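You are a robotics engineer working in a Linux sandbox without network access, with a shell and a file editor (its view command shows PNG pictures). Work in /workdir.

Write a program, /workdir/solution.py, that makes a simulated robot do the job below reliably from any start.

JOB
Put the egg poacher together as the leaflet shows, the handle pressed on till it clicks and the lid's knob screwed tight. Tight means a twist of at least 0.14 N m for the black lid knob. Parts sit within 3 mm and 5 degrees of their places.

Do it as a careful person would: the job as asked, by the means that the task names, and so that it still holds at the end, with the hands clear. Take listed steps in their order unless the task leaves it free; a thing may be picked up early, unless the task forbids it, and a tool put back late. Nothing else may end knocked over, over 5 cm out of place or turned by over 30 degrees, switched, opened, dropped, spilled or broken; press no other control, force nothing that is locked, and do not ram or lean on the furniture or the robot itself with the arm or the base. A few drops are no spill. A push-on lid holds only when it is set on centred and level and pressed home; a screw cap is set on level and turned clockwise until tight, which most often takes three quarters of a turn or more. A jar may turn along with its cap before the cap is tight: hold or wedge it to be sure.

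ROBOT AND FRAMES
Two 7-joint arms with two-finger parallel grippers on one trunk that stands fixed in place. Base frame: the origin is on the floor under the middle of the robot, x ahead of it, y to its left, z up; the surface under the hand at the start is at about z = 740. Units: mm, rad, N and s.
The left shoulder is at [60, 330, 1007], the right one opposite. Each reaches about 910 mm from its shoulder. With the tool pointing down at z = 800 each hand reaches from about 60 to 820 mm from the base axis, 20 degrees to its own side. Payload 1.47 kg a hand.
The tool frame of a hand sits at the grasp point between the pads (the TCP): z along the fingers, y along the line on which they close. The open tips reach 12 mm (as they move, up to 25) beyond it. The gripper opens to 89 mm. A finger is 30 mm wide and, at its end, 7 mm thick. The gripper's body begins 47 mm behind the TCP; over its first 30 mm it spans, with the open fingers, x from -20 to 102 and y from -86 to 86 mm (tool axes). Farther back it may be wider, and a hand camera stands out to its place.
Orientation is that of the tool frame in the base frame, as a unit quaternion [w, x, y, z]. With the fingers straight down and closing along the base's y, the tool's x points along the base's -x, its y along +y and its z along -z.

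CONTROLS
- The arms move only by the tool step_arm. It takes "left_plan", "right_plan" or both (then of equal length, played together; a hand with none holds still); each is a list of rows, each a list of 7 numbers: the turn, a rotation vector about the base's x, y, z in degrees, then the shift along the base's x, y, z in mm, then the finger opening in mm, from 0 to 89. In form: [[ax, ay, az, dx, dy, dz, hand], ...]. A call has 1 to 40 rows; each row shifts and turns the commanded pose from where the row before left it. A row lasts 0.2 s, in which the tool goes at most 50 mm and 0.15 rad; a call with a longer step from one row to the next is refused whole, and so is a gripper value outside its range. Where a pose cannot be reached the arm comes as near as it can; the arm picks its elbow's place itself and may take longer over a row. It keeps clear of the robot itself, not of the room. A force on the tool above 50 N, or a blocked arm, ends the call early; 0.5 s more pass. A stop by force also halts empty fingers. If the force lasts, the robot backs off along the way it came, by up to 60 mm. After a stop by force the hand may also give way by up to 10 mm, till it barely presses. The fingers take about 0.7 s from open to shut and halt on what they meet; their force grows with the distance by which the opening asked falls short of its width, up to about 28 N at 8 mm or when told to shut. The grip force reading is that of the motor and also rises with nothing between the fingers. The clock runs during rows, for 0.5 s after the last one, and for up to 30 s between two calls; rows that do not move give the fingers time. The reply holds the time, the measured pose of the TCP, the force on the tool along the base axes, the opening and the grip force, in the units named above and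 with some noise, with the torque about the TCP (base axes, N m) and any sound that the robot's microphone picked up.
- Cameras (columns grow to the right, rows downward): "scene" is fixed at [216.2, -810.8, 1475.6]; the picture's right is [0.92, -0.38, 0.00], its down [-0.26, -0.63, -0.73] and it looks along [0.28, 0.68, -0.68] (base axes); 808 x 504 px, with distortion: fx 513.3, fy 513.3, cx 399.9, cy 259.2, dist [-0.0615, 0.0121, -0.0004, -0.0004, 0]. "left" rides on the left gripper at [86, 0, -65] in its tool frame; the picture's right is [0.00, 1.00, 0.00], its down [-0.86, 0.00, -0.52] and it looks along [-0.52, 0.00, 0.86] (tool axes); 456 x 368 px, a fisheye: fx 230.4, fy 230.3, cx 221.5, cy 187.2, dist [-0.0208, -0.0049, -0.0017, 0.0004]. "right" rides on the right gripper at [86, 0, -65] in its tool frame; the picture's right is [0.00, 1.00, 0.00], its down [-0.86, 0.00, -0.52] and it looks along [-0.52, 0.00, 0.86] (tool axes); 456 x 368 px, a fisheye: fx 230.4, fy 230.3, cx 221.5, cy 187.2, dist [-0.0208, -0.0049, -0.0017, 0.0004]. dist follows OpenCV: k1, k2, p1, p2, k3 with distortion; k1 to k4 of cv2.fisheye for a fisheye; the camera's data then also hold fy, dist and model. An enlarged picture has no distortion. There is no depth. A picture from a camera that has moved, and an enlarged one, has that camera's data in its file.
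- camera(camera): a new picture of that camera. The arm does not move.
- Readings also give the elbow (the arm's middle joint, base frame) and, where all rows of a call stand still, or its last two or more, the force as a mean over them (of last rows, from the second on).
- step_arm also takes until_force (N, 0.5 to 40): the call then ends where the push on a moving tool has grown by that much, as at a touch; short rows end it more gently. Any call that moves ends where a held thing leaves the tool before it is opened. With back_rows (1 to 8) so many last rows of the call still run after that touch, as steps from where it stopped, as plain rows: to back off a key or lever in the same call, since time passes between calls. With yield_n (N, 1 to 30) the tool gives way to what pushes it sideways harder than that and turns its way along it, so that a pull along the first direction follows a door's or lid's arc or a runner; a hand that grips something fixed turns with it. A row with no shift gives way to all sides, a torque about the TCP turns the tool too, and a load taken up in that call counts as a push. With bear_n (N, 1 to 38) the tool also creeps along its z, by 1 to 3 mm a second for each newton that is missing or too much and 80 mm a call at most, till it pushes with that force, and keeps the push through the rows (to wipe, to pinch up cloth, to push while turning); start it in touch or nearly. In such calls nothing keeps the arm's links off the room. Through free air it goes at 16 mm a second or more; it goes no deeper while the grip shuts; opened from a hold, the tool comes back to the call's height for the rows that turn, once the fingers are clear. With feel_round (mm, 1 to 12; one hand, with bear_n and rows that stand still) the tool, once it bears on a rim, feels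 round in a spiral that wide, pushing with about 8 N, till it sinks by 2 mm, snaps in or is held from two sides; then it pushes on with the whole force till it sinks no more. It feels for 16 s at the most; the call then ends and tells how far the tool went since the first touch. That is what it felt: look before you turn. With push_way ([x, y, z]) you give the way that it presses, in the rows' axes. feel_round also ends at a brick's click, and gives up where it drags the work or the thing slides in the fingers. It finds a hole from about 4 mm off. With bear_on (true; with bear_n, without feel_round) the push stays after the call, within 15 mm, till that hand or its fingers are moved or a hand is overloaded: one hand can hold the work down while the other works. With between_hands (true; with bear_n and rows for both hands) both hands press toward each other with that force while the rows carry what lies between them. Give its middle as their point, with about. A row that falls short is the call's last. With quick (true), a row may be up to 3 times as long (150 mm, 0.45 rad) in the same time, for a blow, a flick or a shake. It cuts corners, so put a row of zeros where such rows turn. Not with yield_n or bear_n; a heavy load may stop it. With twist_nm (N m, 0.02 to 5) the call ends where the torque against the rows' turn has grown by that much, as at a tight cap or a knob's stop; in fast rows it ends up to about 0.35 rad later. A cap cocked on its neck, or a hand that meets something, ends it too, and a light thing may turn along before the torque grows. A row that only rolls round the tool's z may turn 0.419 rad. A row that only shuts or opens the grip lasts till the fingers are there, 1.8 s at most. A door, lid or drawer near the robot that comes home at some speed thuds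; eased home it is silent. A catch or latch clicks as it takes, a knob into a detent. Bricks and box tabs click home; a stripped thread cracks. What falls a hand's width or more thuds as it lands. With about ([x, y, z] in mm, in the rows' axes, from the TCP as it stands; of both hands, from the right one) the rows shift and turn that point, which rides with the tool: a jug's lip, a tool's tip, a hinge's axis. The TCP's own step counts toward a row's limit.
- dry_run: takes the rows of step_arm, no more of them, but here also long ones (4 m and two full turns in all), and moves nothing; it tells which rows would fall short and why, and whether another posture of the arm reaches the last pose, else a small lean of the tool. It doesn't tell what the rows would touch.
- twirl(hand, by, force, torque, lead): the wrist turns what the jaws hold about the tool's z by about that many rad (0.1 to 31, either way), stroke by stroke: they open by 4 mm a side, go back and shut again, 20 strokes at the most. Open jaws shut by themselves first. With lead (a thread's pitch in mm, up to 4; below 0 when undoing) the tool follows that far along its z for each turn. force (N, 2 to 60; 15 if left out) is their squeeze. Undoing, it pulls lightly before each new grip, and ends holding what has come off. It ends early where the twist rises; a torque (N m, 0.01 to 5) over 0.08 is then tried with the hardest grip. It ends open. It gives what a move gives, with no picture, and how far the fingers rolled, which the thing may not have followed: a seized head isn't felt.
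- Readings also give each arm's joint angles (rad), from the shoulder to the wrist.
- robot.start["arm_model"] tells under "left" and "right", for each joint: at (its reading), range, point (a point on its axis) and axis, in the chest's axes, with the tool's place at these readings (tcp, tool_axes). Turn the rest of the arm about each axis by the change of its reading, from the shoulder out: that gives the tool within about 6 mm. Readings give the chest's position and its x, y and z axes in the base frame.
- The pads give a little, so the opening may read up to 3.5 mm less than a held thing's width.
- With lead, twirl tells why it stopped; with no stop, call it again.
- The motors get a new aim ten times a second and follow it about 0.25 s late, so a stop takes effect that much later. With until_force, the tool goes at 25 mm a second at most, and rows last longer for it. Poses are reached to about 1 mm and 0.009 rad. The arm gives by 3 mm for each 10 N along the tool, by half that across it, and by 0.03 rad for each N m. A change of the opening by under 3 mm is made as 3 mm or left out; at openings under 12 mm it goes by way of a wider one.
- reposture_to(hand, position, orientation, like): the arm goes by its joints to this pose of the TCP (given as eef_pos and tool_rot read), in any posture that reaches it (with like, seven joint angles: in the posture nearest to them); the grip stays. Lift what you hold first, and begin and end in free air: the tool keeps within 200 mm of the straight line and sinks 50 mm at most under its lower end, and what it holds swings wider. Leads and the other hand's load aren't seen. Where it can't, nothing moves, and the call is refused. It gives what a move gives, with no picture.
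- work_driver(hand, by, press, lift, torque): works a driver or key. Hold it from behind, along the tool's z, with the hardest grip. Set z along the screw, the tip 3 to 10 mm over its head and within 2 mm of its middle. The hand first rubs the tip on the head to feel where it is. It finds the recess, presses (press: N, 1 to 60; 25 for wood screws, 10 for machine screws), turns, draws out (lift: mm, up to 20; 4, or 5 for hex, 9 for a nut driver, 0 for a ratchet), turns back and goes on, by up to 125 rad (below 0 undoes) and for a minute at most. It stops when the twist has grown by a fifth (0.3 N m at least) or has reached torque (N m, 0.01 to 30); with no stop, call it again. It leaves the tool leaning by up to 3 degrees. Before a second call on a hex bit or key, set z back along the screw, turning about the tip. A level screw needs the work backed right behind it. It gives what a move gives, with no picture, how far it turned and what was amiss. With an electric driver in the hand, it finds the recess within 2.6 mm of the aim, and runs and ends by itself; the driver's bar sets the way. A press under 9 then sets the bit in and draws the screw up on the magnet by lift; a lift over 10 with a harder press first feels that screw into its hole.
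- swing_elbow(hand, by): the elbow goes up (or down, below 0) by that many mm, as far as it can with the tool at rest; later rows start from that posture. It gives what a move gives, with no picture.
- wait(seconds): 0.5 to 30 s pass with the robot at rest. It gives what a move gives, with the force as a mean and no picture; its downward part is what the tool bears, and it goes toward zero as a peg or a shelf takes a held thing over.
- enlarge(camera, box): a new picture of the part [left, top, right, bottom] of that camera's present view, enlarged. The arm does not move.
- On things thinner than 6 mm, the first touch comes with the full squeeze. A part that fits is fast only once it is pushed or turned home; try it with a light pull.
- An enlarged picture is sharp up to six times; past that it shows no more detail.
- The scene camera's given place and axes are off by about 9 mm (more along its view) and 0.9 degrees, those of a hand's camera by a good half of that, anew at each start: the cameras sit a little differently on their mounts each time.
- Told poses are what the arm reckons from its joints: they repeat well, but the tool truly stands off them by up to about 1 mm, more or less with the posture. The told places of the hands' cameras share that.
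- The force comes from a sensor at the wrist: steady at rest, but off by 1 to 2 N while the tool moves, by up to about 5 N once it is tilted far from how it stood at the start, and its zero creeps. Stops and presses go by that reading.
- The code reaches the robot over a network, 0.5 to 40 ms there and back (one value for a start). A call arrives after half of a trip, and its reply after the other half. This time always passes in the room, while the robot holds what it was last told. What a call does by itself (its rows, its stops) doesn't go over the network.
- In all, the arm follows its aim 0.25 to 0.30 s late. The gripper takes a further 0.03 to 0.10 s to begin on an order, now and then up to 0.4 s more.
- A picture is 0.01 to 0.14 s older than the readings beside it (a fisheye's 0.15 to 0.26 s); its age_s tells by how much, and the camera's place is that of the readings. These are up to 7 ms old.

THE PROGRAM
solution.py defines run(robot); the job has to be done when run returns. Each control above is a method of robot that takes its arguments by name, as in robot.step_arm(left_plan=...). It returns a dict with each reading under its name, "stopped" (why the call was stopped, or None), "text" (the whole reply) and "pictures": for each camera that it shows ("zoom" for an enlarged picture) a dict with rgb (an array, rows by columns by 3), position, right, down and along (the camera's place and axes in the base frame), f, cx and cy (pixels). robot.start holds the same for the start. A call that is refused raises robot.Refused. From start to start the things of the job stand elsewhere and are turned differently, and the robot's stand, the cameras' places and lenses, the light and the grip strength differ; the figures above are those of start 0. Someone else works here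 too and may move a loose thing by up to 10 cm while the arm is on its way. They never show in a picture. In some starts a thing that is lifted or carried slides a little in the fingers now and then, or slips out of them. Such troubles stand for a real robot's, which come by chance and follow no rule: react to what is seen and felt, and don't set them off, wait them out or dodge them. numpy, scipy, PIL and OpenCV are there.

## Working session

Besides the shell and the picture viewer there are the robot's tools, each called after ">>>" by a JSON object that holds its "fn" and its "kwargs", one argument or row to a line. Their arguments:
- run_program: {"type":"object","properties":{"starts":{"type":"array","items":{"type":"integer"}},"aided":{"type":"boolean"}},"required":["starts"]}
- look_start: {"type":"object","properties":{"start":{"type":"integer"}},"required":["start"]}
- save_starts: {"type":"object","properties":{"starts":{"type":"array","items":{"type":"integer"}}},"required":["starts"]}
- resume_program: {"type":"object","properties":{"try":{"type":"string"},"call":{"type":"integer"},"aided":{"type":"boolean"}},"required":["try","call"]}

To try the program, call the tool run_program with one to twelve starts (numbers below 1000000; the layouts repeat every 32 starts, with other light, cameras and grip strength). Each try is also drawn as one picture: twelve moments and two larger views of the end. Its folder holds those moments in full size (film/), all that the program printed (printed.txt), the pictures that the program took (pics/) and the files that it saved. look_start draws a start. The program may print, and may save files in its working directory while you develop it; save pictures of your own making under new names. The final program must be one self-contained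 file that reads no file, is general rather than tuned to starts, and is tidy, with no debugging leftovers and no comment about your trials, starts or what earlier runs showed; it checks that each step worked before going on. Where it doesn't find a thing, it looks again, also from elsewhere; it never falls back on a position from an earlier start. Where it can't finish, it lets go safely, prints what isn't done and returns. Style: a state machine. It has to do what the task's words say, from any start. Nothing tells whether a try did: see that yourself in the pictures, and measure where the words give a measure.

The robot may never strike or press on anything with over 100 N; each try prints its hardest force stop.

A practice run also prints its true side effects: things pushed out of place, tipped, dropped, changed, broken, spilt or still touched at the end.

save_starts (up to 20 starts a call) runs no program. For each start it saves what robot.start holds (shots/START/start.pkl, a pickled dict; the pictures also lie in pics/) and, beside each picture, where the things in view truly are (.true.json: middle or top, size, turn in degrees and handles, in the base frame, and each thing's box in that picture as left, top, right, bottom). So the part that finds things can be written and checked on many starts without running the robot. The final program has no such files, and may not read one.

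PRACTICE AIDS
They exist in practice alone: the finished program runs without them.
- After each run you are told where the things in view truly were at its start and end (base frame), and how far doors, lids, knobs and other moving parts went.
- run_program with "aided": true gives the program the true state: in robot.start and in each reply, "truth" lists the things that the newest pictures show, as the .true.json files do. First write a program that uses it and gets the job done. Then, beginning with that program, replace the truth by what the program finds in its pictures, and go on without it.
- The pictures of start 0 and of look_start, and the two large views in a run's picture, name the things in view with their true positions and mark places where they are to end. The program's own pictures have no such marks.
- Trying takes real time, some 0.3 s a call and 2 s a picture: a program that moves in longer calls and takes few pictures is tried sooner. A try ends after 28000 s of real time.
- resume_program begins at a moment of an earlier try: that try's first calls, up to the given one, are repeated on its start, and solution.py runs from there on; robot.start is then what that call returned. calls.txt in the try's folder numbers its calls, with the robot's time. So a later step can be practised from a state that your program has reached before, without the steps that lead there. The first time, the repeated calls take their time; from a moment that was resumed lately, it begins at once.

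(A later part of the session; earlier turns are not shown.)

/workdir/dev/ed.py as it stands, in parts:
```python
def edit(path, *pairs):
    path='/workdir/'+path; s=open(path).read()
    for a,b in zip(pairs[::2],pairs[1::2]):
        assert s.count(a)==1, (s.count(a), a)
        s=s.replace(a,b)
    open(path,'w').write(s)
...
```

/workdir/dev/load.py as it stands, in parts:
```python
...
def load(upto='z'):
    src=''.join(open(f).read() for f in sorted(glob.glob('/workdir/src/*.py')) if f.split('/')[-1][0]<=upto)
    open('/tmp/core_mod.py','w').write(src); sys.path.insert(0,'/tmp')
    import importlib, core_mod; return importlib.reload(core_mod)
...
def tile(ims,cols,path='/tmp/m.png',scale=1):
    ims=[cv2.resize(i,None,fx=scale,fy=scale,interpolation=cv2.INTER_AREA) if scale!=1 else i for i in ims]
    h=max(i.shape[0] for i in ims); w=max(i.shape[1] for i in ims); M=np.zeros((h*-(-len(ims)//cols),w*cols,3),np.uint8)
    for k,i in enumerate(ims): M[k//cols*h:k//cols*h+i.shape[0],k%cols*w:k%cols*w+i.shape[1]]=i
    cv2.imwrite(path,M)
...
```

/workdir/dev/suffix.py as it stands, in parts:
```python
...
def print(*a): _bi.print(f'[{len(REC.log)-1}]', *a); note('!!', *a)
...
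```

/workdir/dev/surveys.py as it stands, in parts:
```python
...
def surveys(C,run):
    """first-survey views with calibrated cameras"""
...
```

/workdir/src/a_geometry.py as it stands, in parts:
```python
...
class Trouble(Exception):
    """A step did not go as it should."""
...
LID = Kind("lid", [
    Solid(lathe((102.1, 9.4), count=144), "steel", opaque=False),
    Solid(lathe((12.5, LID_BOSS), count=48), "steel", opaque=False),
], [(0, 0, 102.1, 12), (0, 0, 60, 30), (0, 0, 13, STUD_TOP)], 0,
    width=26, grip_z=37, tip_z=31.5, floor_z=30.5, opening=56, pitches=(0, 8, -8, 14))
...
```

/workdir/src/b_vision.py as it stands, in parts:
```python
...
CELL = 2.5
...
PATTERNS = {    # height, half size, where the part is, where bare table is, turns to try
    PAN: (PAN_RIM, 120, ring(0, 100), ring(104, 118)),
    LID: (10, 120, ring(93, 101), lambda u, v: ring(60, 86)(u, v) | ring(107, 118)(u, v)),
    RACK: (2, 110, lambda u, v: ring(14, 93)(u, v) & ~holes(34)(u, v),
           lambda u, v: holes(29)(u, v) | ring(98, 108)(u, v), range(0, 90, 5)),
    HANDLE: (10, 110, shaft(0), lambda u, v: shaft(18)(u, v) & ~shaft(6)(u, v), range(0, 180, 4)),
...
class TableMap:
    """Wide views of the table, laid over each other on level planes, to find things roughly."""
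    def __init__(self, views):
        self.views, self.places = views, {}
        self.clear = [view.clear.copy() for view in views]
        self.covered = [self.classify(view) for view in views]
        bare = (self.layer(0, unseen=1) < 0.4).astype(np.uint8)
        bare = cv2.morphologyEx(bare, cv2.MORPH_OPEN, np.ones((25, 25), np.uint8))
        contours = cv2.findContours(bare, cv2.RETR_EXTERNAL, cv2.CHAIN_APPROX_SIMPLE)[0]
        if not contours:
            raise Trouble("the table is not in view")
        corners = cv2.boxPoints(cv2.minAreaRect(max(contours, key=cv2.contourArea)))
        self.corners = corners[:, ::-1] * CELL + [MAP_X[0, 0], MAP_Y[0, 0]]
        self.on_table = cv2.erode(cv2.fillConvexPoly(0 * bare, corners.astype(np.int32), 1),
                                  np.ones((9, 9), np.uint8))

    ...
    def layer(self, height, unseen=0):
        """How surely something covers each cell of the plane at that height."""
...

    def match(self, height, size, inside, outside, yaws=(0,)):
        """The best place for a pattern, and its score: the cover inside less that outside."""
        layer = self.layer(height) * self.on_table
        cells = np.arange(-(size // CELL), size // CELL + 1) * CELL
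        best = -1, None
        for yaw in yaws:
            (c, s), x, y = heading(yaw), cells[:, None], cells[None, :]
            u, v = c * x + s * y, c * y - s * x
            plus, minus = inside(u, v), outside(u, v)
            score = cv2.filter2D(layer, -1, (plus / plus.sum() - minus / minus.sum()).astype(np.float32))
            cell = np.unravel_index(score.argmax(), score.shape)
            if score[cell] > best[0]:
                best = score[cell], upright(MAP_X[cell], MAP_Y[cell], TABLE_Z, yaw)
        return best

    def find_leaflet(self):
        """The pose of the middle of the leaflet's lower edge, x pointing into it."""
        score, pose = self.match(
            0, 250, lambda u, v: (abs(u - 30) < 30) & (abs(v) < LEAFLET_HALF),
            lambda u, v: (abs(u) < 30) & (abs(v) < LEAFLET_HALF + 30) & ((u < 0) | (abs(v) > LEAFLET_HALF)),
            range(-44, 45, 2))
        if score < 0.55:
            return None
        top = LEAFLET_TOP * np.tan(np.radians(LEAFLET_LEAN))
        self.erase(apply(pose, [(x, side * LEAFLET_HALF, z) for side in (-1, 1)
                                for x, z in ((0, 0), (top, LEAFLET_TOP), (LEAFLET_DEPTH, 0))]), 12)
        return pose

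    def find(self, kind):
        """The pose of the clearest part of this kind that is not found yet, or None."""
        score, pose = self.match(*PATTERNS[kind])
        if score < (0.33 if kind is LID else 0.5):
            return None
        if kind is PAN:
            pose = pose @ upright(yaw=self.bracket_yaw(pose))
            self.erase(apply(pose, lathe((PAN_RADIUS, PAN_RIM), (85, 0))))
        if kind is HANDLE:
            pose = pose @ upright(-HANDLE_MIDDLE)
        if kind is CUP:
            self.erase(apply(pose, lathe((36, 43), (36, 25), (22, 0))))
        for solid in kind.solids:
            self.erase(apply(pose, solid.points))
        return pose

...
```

```bash
cd /workdir; cat runs/019_start8/notes.txt | cut -c1-230 | tail -60; cat dev/cmd.py; cat dev/fits.py; cat dev/load.py
```

```text
[151]   fit#22 measure_seated cup q 0.97 n 298 moved [-0.1 -0.  -0.5] [0.  0.  1.4] err [ 0.6  1.9 -0.9] yaw 0.1
[151] cup off by 0.9 mm 0.2 deg
[151] == SEAT_CUP
[153]   fit#23 inspect cup q 0.97 n 298 moved [-0.3  0.1 -1. ] [ 0.   0.  -1.8] err [ 0.8  1.9 -0.6] yaw 0.6
[153] cup direct 2.0 left f0 p8 a0 s0 -> [635. -42.] yaw -2
[156]   fit#24 confirm cup q 0.79 n 299 moved [-0.2 -0.1 -0.2] [ 0.   0.  -0.1] err [ 0.6  1.9 -0.8] yaw 0.5
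[161]   fit#25 measure_load cup q 0.55 n 263 moved [0.5 1.2 0.2] [  1.5   0.3 -10.5] err [ 0.6  0.4 -0.9] yaw -10.0 tilt 0/2
[163]   fit#26 measure_load cup q 0.52 n 262 moved [ 1.   0.2 -0.1] [ 0.5 -0.3 -4. ] err [ 1.1  0.6 -1.1] yaw -14.6 tilt 2/0
[165] put cup: touched True at 7.0
[170]   fit#27 measure_seated cup q 0.94 n 298 moved [-0.2  0.  -0.7] [0. 0. 1.] err [ 0.2  1.1 -1. ] yaw 0.3
[170] cup off by 2.1 mm 14.0 deg
[180]   fit#28 measure_seated cup q 0.97 n 298 moved [-0. -0. -0.] [0.  0.  0.4] err [-0.3  1.9 -1. ] yaw -0.0
[180] cup turned, off by 3.7 mm 6.7 deg
[180] cup direct 0.1 right f0 p0 a0 s0 -> [635. -42.] yaw -2
[185]   fit#29 measure_pan pan q 0.97 n 378 moved [-0.9 -1.1 -0.1] [ 0.   0.  -0.2] err [ 1.1  1.3 -0.8] yaw 0.1
[188]   fit#30 confirm cup q 0.84 n 299 moved [-0.3 -1.8  0.3] [ 0.   0.  -0.3] err [-0.4  0.1 -0.7] yaw -0.4
[191] !! SEAT_CUP: the fingers did not get hold of the cup
[191] == RECOVER
[192] == SURVEY
[212] map [[1037, -683], [190, -681], [193, 624], [1040, 622]] leaflet (array([825.,  18.]), 0) [('pan', 580, -52), ('lid', 538, 218), ('cup', 818, 368), ('knob', 852, -270)]
[212] == SEAT_CUP
[216]   fit#31 inspect cup q 0.96 n 298 moved [ 0.  -0.  -0.9] [0.  0.  0.3] err [ 0.2  1.5 -0.4] yaw 0.1
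[216] cup direct inf None
[216] cup relay 2.2 left f195 p20 a0 s0 -> [430.  30.] yaw 180
[219]   fit#32 confirm cup q 0.89 n 301 moved [-0.2  0.1 -0.3] [ 0.  0. -0.] err [ 0.5  1.4 -0.7] yaw 0.1
[224]   fit#33 measure_load cup q 0.85 n 258 moved [ 0.6 -1.1 -0.2] [-0.3  0.4 -0.1] err [ 0.5  1.1 -1.4] yaw -1.1
[227]   fit#34 measure_load cup q 0.90 n 259 moved [ 0.3 -0.4 -0.3] [ 0.2 -0.1  0.5] err [-0.3  1.  -0.8] yaw -0.5 tilt 1/0
[229] put cup: touched True at -1.5
[234]   fit#35 inspect cup q 0.99 n 298 moved [ 0.2  0.1 -0.9] [0.  0.  0.2] err [-0.3  0.7 -0.5] yaw 0.2
[234] cup direct 0.1 left f180 p0 a0 s0 -> [526. -48.] yaw 175
[236]   fit#36 measure_pan pan q 0.92 n 380 moved [ 1.  -0.6 -0.5] [0.  0.  0.8] err [ 1.5  1.7 -0.5] yaw -0.2
[239]   fit#37 confirm cup q 0.84 n 302 moved [ 0.  -0.3 -0.2] [ 0.  0. -0.] err [-0.3  1.  -0.7] yaw 0.2
[244]   fit#38 measure_load cup q 0.53 n 273 moved [ 0.4 -0.4 -0.3] [-0.1 -0.5 -2.1] err [-0.2  0.6 -1.6] yaw -1.9
[246]   fit#39 measure_load cup q 0.67 n 274 moved [ 0.4 -0.8  0. ] [-0.1  0.6  1.3] err [-0.4  0.7 -2.1] yaw -0.7 tilt 1/1
[248] put cup: touched True at 3.5
[253]   fit#40 measure_seated cup q 0.95 n 299 moved [ 0.2  0.  -0.7] [ 0.   0.  -0.3] err [ 0.2  1.6 -0.8] yaw -0.5
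[253] cup off by 1.0 mm 0.7 deg
[253] == SEAT_CUP
[253] !! SEAT_CUP: no cup is found
[253] == RECOVER
[253] == SURVEY
[271] map [[1037, -683], [188, -679], [194, 624], [1043, 620]] leaflet (array([820.,  15.]), 0) [('pan', 580, -52), ('lid', 538, 218), ('knob', 852, -270)]
[271] == SEAT_CUP
[271] !! SEAT_CUP: no cup is found
[271] == RECOVER
[271] == SURVEY
[292] map [[192, -682], [192, 622], [1040, 622], [1040, -682]] leaflet (array([822.,  15.]), 0) [('pan', 580, -52), ('lid', 538, 218), ('knob', 852, -270)]
[292] == SEAT_CUP
[292] !! SEAT_CUP: no cup is found
[292] == RECOVER
[292] == SURVEY
[312] map [[1037, -683], [190, -681], [193, 624], [1040, 622]] leaflet (array([825.,  18.]), 0) [('pan', 580, -52), ('lid', 538, 218), ('knob', 852, -270)]
[312] == SEAT_CUP
[312] !! SEAT_CUP: no cup is found
[312] == RECOVER
[312] == SURVEY
[332] map [[1037, -683], [189, -680], [193, 623], [1042, 621]] leaflet (array([820.,  15.]), 0) [('pan', 580, -52), ('lid', 538, 218), ('knob', 852, -270)]
[332] == SEAT_CUP
[332] !! SEAT_CUP: no cup is found
[333] !! end; cpu 28
from load import *
import sys
C=load(); np.set_printoptions(precision=2,suppress=True,linewidth=220)
log=readlog(sys.argv[1]); h=sys.argv[2]; a,b=int(sys.argv[3]),int(sys.argv[4])
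cmd=C.Hand(None,h,log[0][2]).pose
for i,(n,k,r) in enumerate(log[1:],1):
    if 'left_eef_pos' not in r or not (h+'_plan' in k or k.get('hand')==h): continue
    H=C.Hand(None,h,r); P=H.pose
    for row in k.get(h+'_plan',[]):
        cmd[:3,:3]=C.pose_of(turn=row[:3])[:3,:3]@cmd[:3,:3]; cmd[:3,3]+=row[3:6]
    if a<=i<=b: print(i,n[:5],len(k.get(h+'_plan',[])),{q:v for q,v in k.items() if 'plan' not in q and q!='hand'} or '',P[:3,3].round(1),'meas-cmd',(P[:3,3]-cmd[:3,3]).round(2),C.turn_between(cmd,P).round(2),'tw',round(H.twist(P)),'el',H.read('elbow').round(),'F',H.read('contact_force'),[v for q,v in r.items() if 'reach' in q] or '',(r['stopped'] or '')[:130])
    if r['stopped']: cmd=P.copy()
"""fits.py RUN:i,j,k [RUN:..] [-c cols] [-s scale] : overlays of recorded fits -> /tmp/m.png"""
from load import *
import sys
C=load()
def getfits(run):
    log=readlog(run); F=pickle.load(open(f'/workdir/runs/{run}/fits.pkl','rb')); return log,F
def view_of(log,call,mount):
    from scipy.spatial.transform import Rotation
    name,k,r=log[call]; h=k['camera']; rd=next(x[2] for x in log[call::-1] if 'left_eef_pos' in x[2])
    cam=C.Camera(); cam.mount=mount; cam.calibrated=True
    H=C.Hand(None,h,rd); H.camera=cam; p=list(r['pictures'].values())[0]
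    v=H.view(p); v.rgb=p['rgb']; v.call=call; v.hand=h; v.truth=r.get('truth'); return v
def unpack(log,f): return [view_of(log,c,f['mount']) for c in f['calls']],[C.Solid(**s) for s in f['solids']]
if __name__=='__main__':
    a=sys.argv[1:]; cols=4; scale=1; raw=False
    if '-c' in a: i=a.index('-c'); cols=int(a[i+1]); del a[i:i+2]
    if '-s' in a: i=a.index('-s'); scale=float(a[i+1]); del a[i:i+2]
    if '-r' in a: a.remove('-r'); raw=True
    ims=[]
    for spec in a:
        run,ids=spec.split(':'); log,F=getfits(run)
        for i in ids.split(','):
            f=F[int(i)]; vs,solids=unpack(log,f)
            ims+=[draw(C,v,[] if raw else [(solids,f['pose'])],label=f"{run[4:]} #{i} {f['who']} {f['q']:.2f}") for v in vs]
    tile(ims,cols,scale=scale)
import glob,types,sys
def load(upto='z'):
    src=''.join(open(f).read() for f in sorted(glob.glob('/workdir/src/*.py')) if f.split('/')[-1][0]<=upto)
    open('/tmp/core_mod.py','w').write(src); sys.path.insert(0,'/tmp')
    import importlib, core_mod; return importlib.reload(core_mod)
import pickle,cv2,numpy as np
def readlog(run):
    log=pickle.load(open(f'/workdir/runs/{run}/log.pkl','rb'))
    for _,_,r in log:
        for p in (r.get('pictures') or {}).values(): p['rgb']=cv2.imdecode(p['rgb'],1)
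    return log
def views(C,log,cams=None):
    """list of (call, hand, View, truth)"""
    from scipy.spatial.transform import Rotation
    cams=cams or {h:C.Camera() for h in('left','right')}; out=[]; rd=None
    for i,(name,k,r) in enumerate(log):
        if 'left_eef_pos' in r: rd=r
        for key,p in (r.get('pictures') or {}).items():
            h=k.get('camera',key)
            if h=='scene': continue
            q=rd[h+'_tool_rot']; T=C.pose_of(rd[h+'_eef_pos']); T[:3,:3]=Rotation.from_quat([*q[1:],q[0]]).as_matrix()
            v=C.View(p,cams[h],T,rd[h+'_opening']); v.rgb=p['rgb']; v.call=i; v.hand=h; v.truth=r.get('truth'); out.append(v)
    return out
def tile(ims,cols,path='/tmp/m.png',scale=1):
    ims=[cv2.resize(i,None,fx=scale,fy=scale,interpolation=cv2.INTER_AREA) if scale!=1 else i for i in ims]
    h=max(i.shape[0] for i in ims); w=max(i.shape[1] for i in ims); M=np.zeros((h*-(-len(ims)//cols),w*cols,3),np.uint8)
    for k,i in enumerate(ims): M[k//cols*h:k//cols*h+i.shape[0],k%cols*w:k%cols*w+i.shape[1]]=i
    cv2.imwrite(path,M)
def mapimg(M,z=10): return (np.dstack([M.layer(z),M.layer(z,1),M.layer(z)])[::-1,::-1]*255).astype(np.uint8)
def draw(C,v,items=(),reach=.8,label=''):
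    im=(255*(v.rgb[...,::-1]/255)**.75).astype(np.uint8).copy()
    cs=cv2.findContours(v.clear,cv2.RETR_LIST,cv2.CHAIN_APPROX_NONE)[0]; cv2.drawContours(im,cs,-1,(255,128,0),1)
    for solids,pose in items:
        e=C.Edges(v,solids,pose,reach); off,found=e.peaks(); ok=found&(abs(off)<.35+.8/e.scale)
        for p,o in zip(e.pixels,ok): cv2.circle(im,(int(round(p[0]*8)),int(round(p[1]*8))),8,(0,255,255) if o else (0,0,255),-1,cv2.LINE_AA,3)
    im=im[::-1,::-1].copy(); cv2.putText(im,f'{v.call} {v.hand} {label}',(3,14),0,.5,(255,255,0),1); return im
```

```bash
cd /workdir/dev; python3 fits.py 019_start4:12,14,15,17,19,20 019_start8:24,25,26 -c 3
```

```text
(no output)
```

View /tmp/m.png

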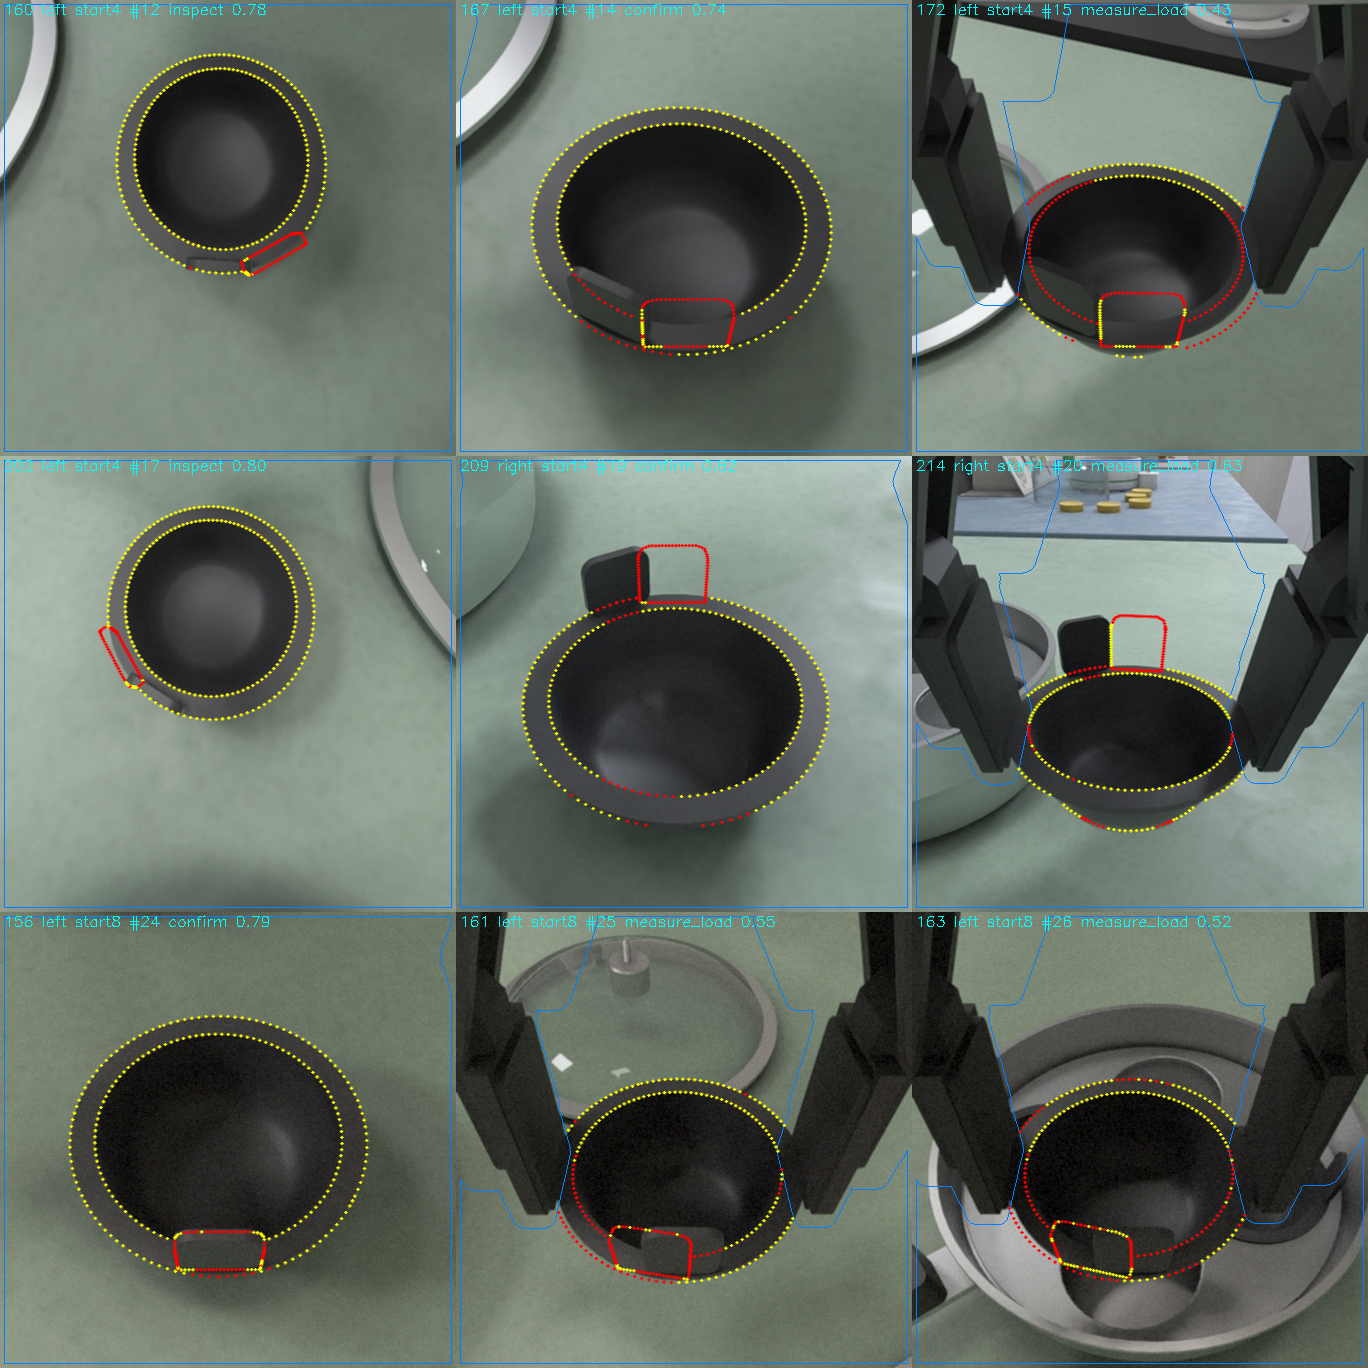

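```bash
cd /workdir/dev; cat t_map.py surveys.py ed.py; ls ../runs | tr '\n' ' '
```

```text
from surveys import *
from multiprocessing import Pool
C=load(); key={'pan':'poaching pan','lid':'poacher lid','rack':'rack','handle':'handle','cup':'poaching cup','knob':'knob'}
_match=C.TableMap.match
def match(s,*a):
    r=_match(s,*a); s.last=r[0]; return r
C.TableMap.match=match
def one(run):
    S,cams,mounts=surveys(C,run); res=''
    for cal in (0,1):
        if cal:
            for h in mounts: cams[h].mount=mounts[h]
        M=C.TableMap(S[0]); T=[t for v in S[0] for t in v.truth or []] or things(int(run.split('start')[1])%32)
        L=M.find_leaflet(); out=f'{run[4:]:8} {cal} leaf {M.last:.2f}'
        for k in (C.PAN,C.LID,C.RACK,C.HANDLE,C.CUP,C.CUP,C.CUP,C.CUP,C.KNOB):
            p=M.find(k); out+=f' {k.name[0]} {M.last:.2f}'
            if p is None: out+=' NONE'; continue
            c=C.apply(p,[{'pan':23.5,'handle':68.7}.get(k.name,0),0,0])[:2]
            t=min([t for t in T if key[k.name] in t['name']],key=lambda t:np.linalg.norm(t['centre'][:2]-c))
            out+=f'/{np.linalg.norm(t["centre"][:2]-c):.0f}'
            if k.name in('pan','rack','handle'): out+=f'/{C.wrap(C.yaw_of(p)-t["yaw"],{"pan":360,"rack":90,"handle":180}[k.name]):.0f}'
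        out+=' | false '+' '.join(f'{M.match(*C.PATTERNS[k])[0]:.2f}' for k in C.PARTS)
        res+=out+'\n'
    return res
if __name__=='__main__':
    with Pool(6) as P: print(''.join(P.map(one,sys.argv[1:])))
from load import *
import re,glob,sys
from layouts import things
def surveys(C,run):
    """first-survey views with calibrated cameras"""
    log=readlog(run); txt=open(f'/workdir/runs/{run}/notes.txt').read()
    cams={h:C.Camera() for h in('left','right')}
    vs=views(C,log,cams); M=re.findall(r'calibrated on \w+ ([\d.]+) \[(.*?)\] \[(.*?)\]',txt); M=[m for m in M if float(m[0])>=.25]
    mounts={h:C.pose_of(np.array(m[1].split(),float),np.array(m[2].split(),float)) for h,m in zip(('right','left'),M)}
    ends=sorted({int(a) for a in re.findall(r'\[(\d+)\] map',txt)}); out=[]
    for e in ends:
        g=[v for v in vs if v.call<=e and v.call>0][-8:]
        if all(v.fisheye is not None for v in g) and g[-1].call==e: out.append(g)
    return out,cams,mounts
if __name__=='__main__':
    C=load(); ims=[]; raw=[]
    for run in sys.argv[1:]:
        S,cams,mounts=surveys(C,run)
        for h in cams: cams[h].mount=mounts[h]
        M=C.TableMap(S[0]); ims.append(mapimg(M)[60:430,40:640]); raw.append(cv2.resize(S[0][5].rgb[::-1,::-1,::-1],None,fx=1,fy=1)); raw.append(S[0][4].rgb[::-1,::-1,::-1])
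    out=[]
    for i,m in enumerate(ims): out+=[m,raw[2*i],raw[2*i+1]]
    tile(out,3)
def edit(path, *pairs):
    path='/workdir/'+path; s=open(path).read()
    for a,b in zip(pairs[::2],pairs[1::2]):
        assert s.count(a)==1, (s.count(a), a)
        s=s.replace(a,b)
    open(path,'w').write(s)
def between(path, start, end, new):
    path='/workdir/'+path; s=open(path).read()
    assert s.count(start)==1, (s.count(start), start)
    i=s.index(start); j=s.index(end,i+1) if end else len(s)
    open(path,'w').write(s[:i]+new+s[j:])
001_start0 003_start0 004_start0 005_start0 006_start0 007_start0 008_start0 009_start0 010_start0 011_start0 012_start0 013_start0 014_start0 015_start1 016_start0 016_start12 017_start1 017_start10 017_start11 017_start12 017_start13 017_start14 017_start2 017_start4 017_start5 017_start7 017_start8 017_start9 018_start1 018_start5 019_start0 019_start2 019_start3 019_start4 019_start6 019_start7 019_start8 019_start9 
```

```bash
cd /workdir/dev; python3 - <<'E'
from ed import *
edit('src/b_vision.py','''        contours = cv2.findContours(bare, cv2.RETR_EXTERNAL, cv2.CHAIN_APPROX_SIMPLE)[0]
        if not contours:
            raise Trouble("the table is not in view")
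        corners = cv2.boxPoints(cv2.minAreaRect(max(contours, key=cv2.contourArea)))
''','''        patches = [contour for contour in cv2.findContours(bare, cv2.RETR_EXTERNAL, cv2.CHAIN_APPROX_SIMPLE)[0]
                   if cv2.contourArea(contour) > (150 / CELL) ** 2]
        if not patches:
            raise Trouble("the table is not in view")
        corners = cv2.boxPoints(cv2.minAreaRect(np.vstack(patches)))
''')
E
cat > t_false.py <<'E'
from surveys import *
C=load(); ims=[]
for run in sys.argv[1:]:
    S,cams,mounts=surveys(C,run)
    for h in mounts: cams[h].mount=mounts[h]
    M=C.TableMap(S[0]); M.find_leaflet()
    for k in (C.PAN,C.LID,C.RACK,C.HANDLE,C.CUP,C.CUP,C.CUP,C.CUP,C.KNOB): M.find(k)
    im=(np.dstack([M.layer(20)*M.on_table,M.layer(20,1),M.layer(20)])*255).astype(np.uint8).copy(); s=run+str(M.corners.round().astype(int).tolist())
    for k in (C.HANDLE,C.CUP,C.KNOB):
        sc,p=M.match(*C.PATTERNS[k]); s+=f' {k.name} {sc:.2f} {p[:2,3].round()}'
        cv2.circle(im,(int((p[1,3]+850)/2.5),int((p[0,3]-100)/2.5)),14,(0,0,255),1)
    print(s); ims.append(im[::-1,::-1][30:,30:650])
tile(ims,2)
E
python3 t_false.py 019_start{0,2,3,4,7,9}
```

```text
019_start0[[1038, -691], [187, -687], [193, 625], [1044, 621]] handle 0.46 [288. 605.] cup 0.57 [ 222. -642.] knob 0.66 [1012. -668.]
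019_start2[[1033, -733], [186, -727], [195, 572], [1043, 566]] handle 0.25 [ 205. -632.] cup 0.39 [ 212. -640.] knob 0.54 [ 208. -660.]
019_start3[[1040, -687], [189, -685], [193, 621], [1043, 619]] handle 0.46 [288. 600.] cup 0.59 [ 220. -642.] knob 0.68 [ 212. -660.]
019_start4[[1040, -682], [187, -680], [191, 624], [1044, 622]] handle 0.47 [ 280. -660.] cup 0.51 [ 218. -635.] knob 0.67 [ 210. -652.]
019_start7[[1037, -738], [187, -735], [191, 574], [1041, 572]] handle 0.36 [ 280. -715.] cup 0.36 [ 218. -655.] knob 0.58 [ 210. -678.]
019_start9[[1086, -735], [233, -726], [245, 579], [1099, 571]] handle 0.40 [340. 558.] cup 0.47 [330. 548.] knob 0.62 [1072.  545.]
```

View /tmp/m.png

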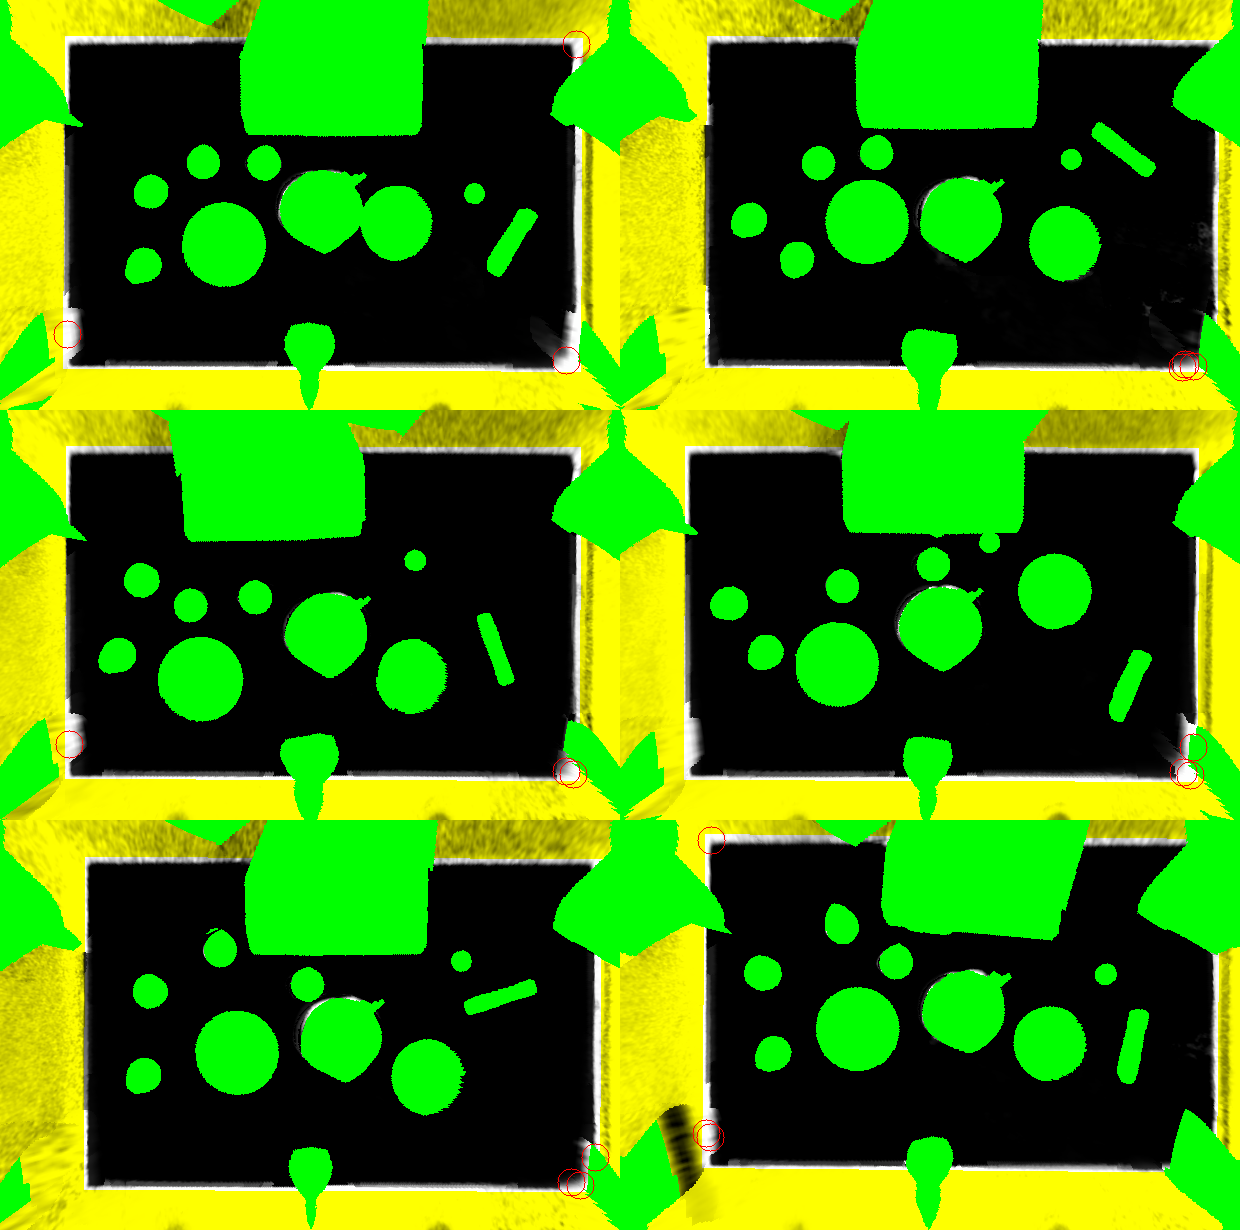

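```bash
cd /workdir/dev; python3 - <<'E'
from ed import *
edit('src/b_vision.py','''    def match(self, height, size, inside, outside, yaws=(0,)):
        """The best place for a pattern, and its score: the cover inside less that outside."""
        layer = self.layer(height) * self.on_table
''','''    def match(self, layer, size, inside, outside, yaws=(0,)):
        """The best place for a pattern, and its score: the cover inside less that outside."""
''','''            cell = np.unravel_index(score.argmax(), score.shape)
''','''            cell = np.unravel_index((score * self.on_table).argmax(), score.shape)
''','''            0, 250, lambda u, v''','''            self.layer(0) * self.on_table, 250, lambda u, v''',
'''        score, pose = self.match(*PATTERNS[kind])
        if score < (0.33 if kind is LID else 0.5):''','''        height, *pattern = PATTERNS[kind]
        score, pose = self.match(self.layer(height), *pattern)
        if score < (0.3 if kind is LID else 0.55):''')
E
sed -i 's/M.match(\*C.PATTERNS\[k\])/M.match(M.layer(C.PATTERNS[k][0]),*C.PATTERNS[k][1:])/' t_map.py t_false.py; sed -i 's/Pool(6)/Pool(2)/' t_map.py; time python3 t_map.py 019_start{0,2,3,4,6,7,8,9} 018_start{1,5}
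```

```text
start0   0 leaf 0.75 p 0.80/2/0 l 0.48/6 r 0.80/2/0 h 0.86/4/0 c 0.89/8 c 0.85/9 c 0.84/5 c 0.84/5 k 0.89/3 | false 0.20 0.16 0.52 0.44 0.59
start0   1 leaf 0.78 p 0.87/2/0 l 0.78/3 r 0.88/2/0 h 0.93/3/0 c 0.95/3 c 0.95/4 c 0.95/3 c 0.93/3 k 0.94/0 | false 0.20 0.17 0.54 0.50 0.60
start2   0 leaf 0.74 p 0.87/5/-0 l 0.58/5 r 0.77/5/1 h 0.91/8/-1 c 0.88/7 c 0.87/6 c 0.85/5 c 0.83/2 k 0.79/6 | false 0.16 0.17 0.42 0.36 0.46
start2   1 leaf 0.81 p 0.91/1/-0 l 0.82/2 r 0.95/1/1 h 0.91/3/-1 c 0.96/3 c 0.96/2 c 0.94/2 c 0.94/5 k 0.93/2 | false 0.16 0.19 0.25 0.36 0.50
start3   0 leaf 0.70 p 0.87/2/0 l 0.40/2 r 0.89/2/0 h 0.93/4/-1 c 0.90/9 c 0.87/7 c 0.84/2 c 0.83/4 k 0.94/3 | false 0.19 0.16 0.62 0.46 0.60
start3   1 leaf 0.72 p 0.91/3/0 l 0.71/2 r 0.93/2/0 h 0.91/4/-1 c 0.96/2 c 0.95/2 c 0.94/2 c 0.94/1 k 0.96/3 | false 0.19 0.20 0.32 0.49 0.57
start4   0 leaf 0.69 p 0.89/5/-0 l 0.63/2 r 0.77/4/1 h 0.90/2/2 c 0.92/3 c 0.92/2 c 0.90/3 c 0.86/5 k 0.88/9 | false 0.19 0.17 0.35 0.39 0.60
start4   1 leaf 0.75 p 0.93/2/-0 l 0.73/2 r 0.88/1/1 h 0.92/2/2 c 0.95/2 c 0.94/3 c 0.93/3 c 0.92/0 k 0.95/1 | false 0.20 0.17 0.33 0.36 0.57
start6   0 leaf 0.71 p 0.85/3/-0 l 0.72/2 r 0.76/2/2 h 0.86/3/1 c 0.95/1 c 0.94/2 c 0.94/3 c 0.94/2 k 0.84/3 | false 0.21 0.16 0.58 0.42 0.59
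start6   1 leaf 0.74 p 0.86/1/-0 l 0.74/2 r 0.89/2/2 h 0.94/2/1 c 0.95/0 c 0.94/2 c 0.94/1 c 0.93/2 k 0.96/2 | false 0.19 0.17 0.56 0.40 0.58
start7   0 leaf 0.73 p 0.86/4/-2 l 0.54/6 r 0.86/2/0 h 0.90/2/0 c 0.88/5 c 0.88/4 c 0.86/6 c 0.84/3 k 0.91/1 | false 0.16 0.19 0.27 0.37 0.47
start7   1 leaf 0.74 p 0.88/1/-0 l 0.79/2 r 0.93/0/0 h 0.93/2/0 c 0.96/2 c 0.95/2 c 0.93/3 c 0.91/2 k 0.94/2 | false 0.17 0.19 0.41 0.39 0.52
start8   0 leaf 0.78 p 0.84/4/-1 l 0.72/3 r 0.81/3/2 h 0.85/5/1 c 0.95/7 c 0.95/8 c 0.92/6 c 0.91/7 k 0.88/3 | false 0.21 0.15 0.29 0.46 0.59
start8   1 leaf 0.82 p 0.89/2/-1 l 0.82/3 r 0.96/1/2 h 0.92/3/1 c 0.96/4 c 0.95/2 c 0.94/4 c 0.94/4 k 0.96/0 | false 0.21 0.15 0.27 0.44 0.50
start9   0 leaf 0.77 p 0.83/4/-1 l 0.34/5 r 0.82/2/-3 h 0.92/5/1 c 0.85/7 c 0.78/12 c 0.77/8 c 0.77/1 k 0.94/7 | false 0.18 0.20 0.38 0.55 0.46
start9   1 leaf 0.78 p 0.91/2/-1 l 0.81/2 r 0.93/2/2 h 0.93/4/1 c 0.95/3 c 0.95/4 c 0.94/1 c 0.91/3 k 0.95/2 | false 0.20 0.20 0.31 0.43 0.57
start1   0 leaf 0.67 p 0.89/6/-1 l 0.42/7 r 0.75/3/-2 h 0.86/8/2 c 0.86/7 c 0.83/8 c 0.83/7 c 0.79/6 k 0.79/5 | false 0.20 0.18 0.43 0.42 0.62
start1   1 leaf 0.72 p 0.93/2/-1 l 0.77/2 r 0.93/1/-2 h 0.91/2/2 c 0.96/2 c 0.95/4 c 0.94/2 c 0.92/1 k 0.93/0 | false 0.22 0.20 0.59 0.43 0.62
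start5   0 leaf 0.74 p 0.90/3/0 l 0.52/5 r 0.83/1/0 h 0.92/2/1 c 0.91/9 c 0.88/9 c 0.87/8 c 0.78/2 k 0.91/5 | false 0.21 0.16 0.51 0.48 0.62
start5   1 leaf 0.73 p 0.92/1/0 l 0.74/1 r 0.88/1/0 h 0.93/2/1 c 0.95/2 c 0.93/3 c 0.92/2 c 0.88/1 k 0.92/3 | false 0.21 0.17 0.61 0.46 0.61

real	0m42.891s
user	1m8.616s
sys	0m3.131s
```

```bash
cd /workdir/dev; python3 - <<'E'
from ed import *
edit('src/b_vision.py','self.match(self.layer(height), *pattern)','self.match(np.maximum(self.layer(height), 1 - self.on_table), *pattern)')
E
sed -i 's/M.match(M.layer(C.PATTERNS\[k\]\[0\]),/M.match(np.maximum(M.layer(C.PATTERNS[k][0]),1-M.on_table),/' t_map.py t_false.py; python3 t_map.py 019_start{0,2,3,4,6,7,8,9} 018_start{1,5} | awk '{print $1,$2,$(NF-4),$(NF-3),$(NF-2),$(NF-1),$NF}' | tr '\n' ';'; python3 t_false.py 018_start{1,5} 019_start{3,6} | cut -d']' -f6-
```

```text
start0 0 0.17 0.15 0.35 0.26 0.35;start0 1 0.17 0.15 0.36 0.29 0.36;start2 0 0.17 0.15 0.41 0.35 0.43;start2 1 0.18 0.15 0.18 0.30 0.30;start3 0 0.20 0.15 0.42 0.30 0.38;start3 1 0.18 0.15 0.27 0.30 0.32;start4 0 0.17 0.15 0.34 0.31 0.41;start4 1 0.17 0.15 0.23 0.29 0.45;start6 0 0.18 0.15 0.58 0.37 0.59;start6 1 0.19 0.15 0.40 0.34 0.38;start7 0 0.18 0.15 0.23 0.29 0.38;start7 1 0.18 0.15 0.28 0.28 0.37;start8 0 0.18 0.15 0.25 0.26 0.38;start8 1 0.18 0.15 0.23 0.30 0.36;start9 0 0.17 0.15 0.33 0.42 0.44;start9 1 0.17 0.15 0.29 0.27 0.33;start1 0 0.17 0.15 0.37 0.42 0.48;start1 1 0.19 0.15 0.41 0.27 0.39;start5 0 0.19 0.15 0.33 0.29 0.37;start5 1 0.18 0.15 0.42 0.29 0.37; handle 0.41 [ 735. -685.] cup 0.27 [ 782. -685.] knob 0.39 [ 318. -655.]
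 handle 0.42 [ 722. -682.] cup 0.29 [328. 592.] knob 0.37 [ 788. -680.]
 handle 0.27 [330. 610.] cup 0.30 [292. 592.] knob 0.32 [348. 588.]
 handle 0.40 [ 572. -685.] cup 0.34 [290. 588.] knob 0.38 [ 268. -658.]awk: cmd. line:1: (FILENAME=- FNR=21) fatal: attempt to access field -4
```

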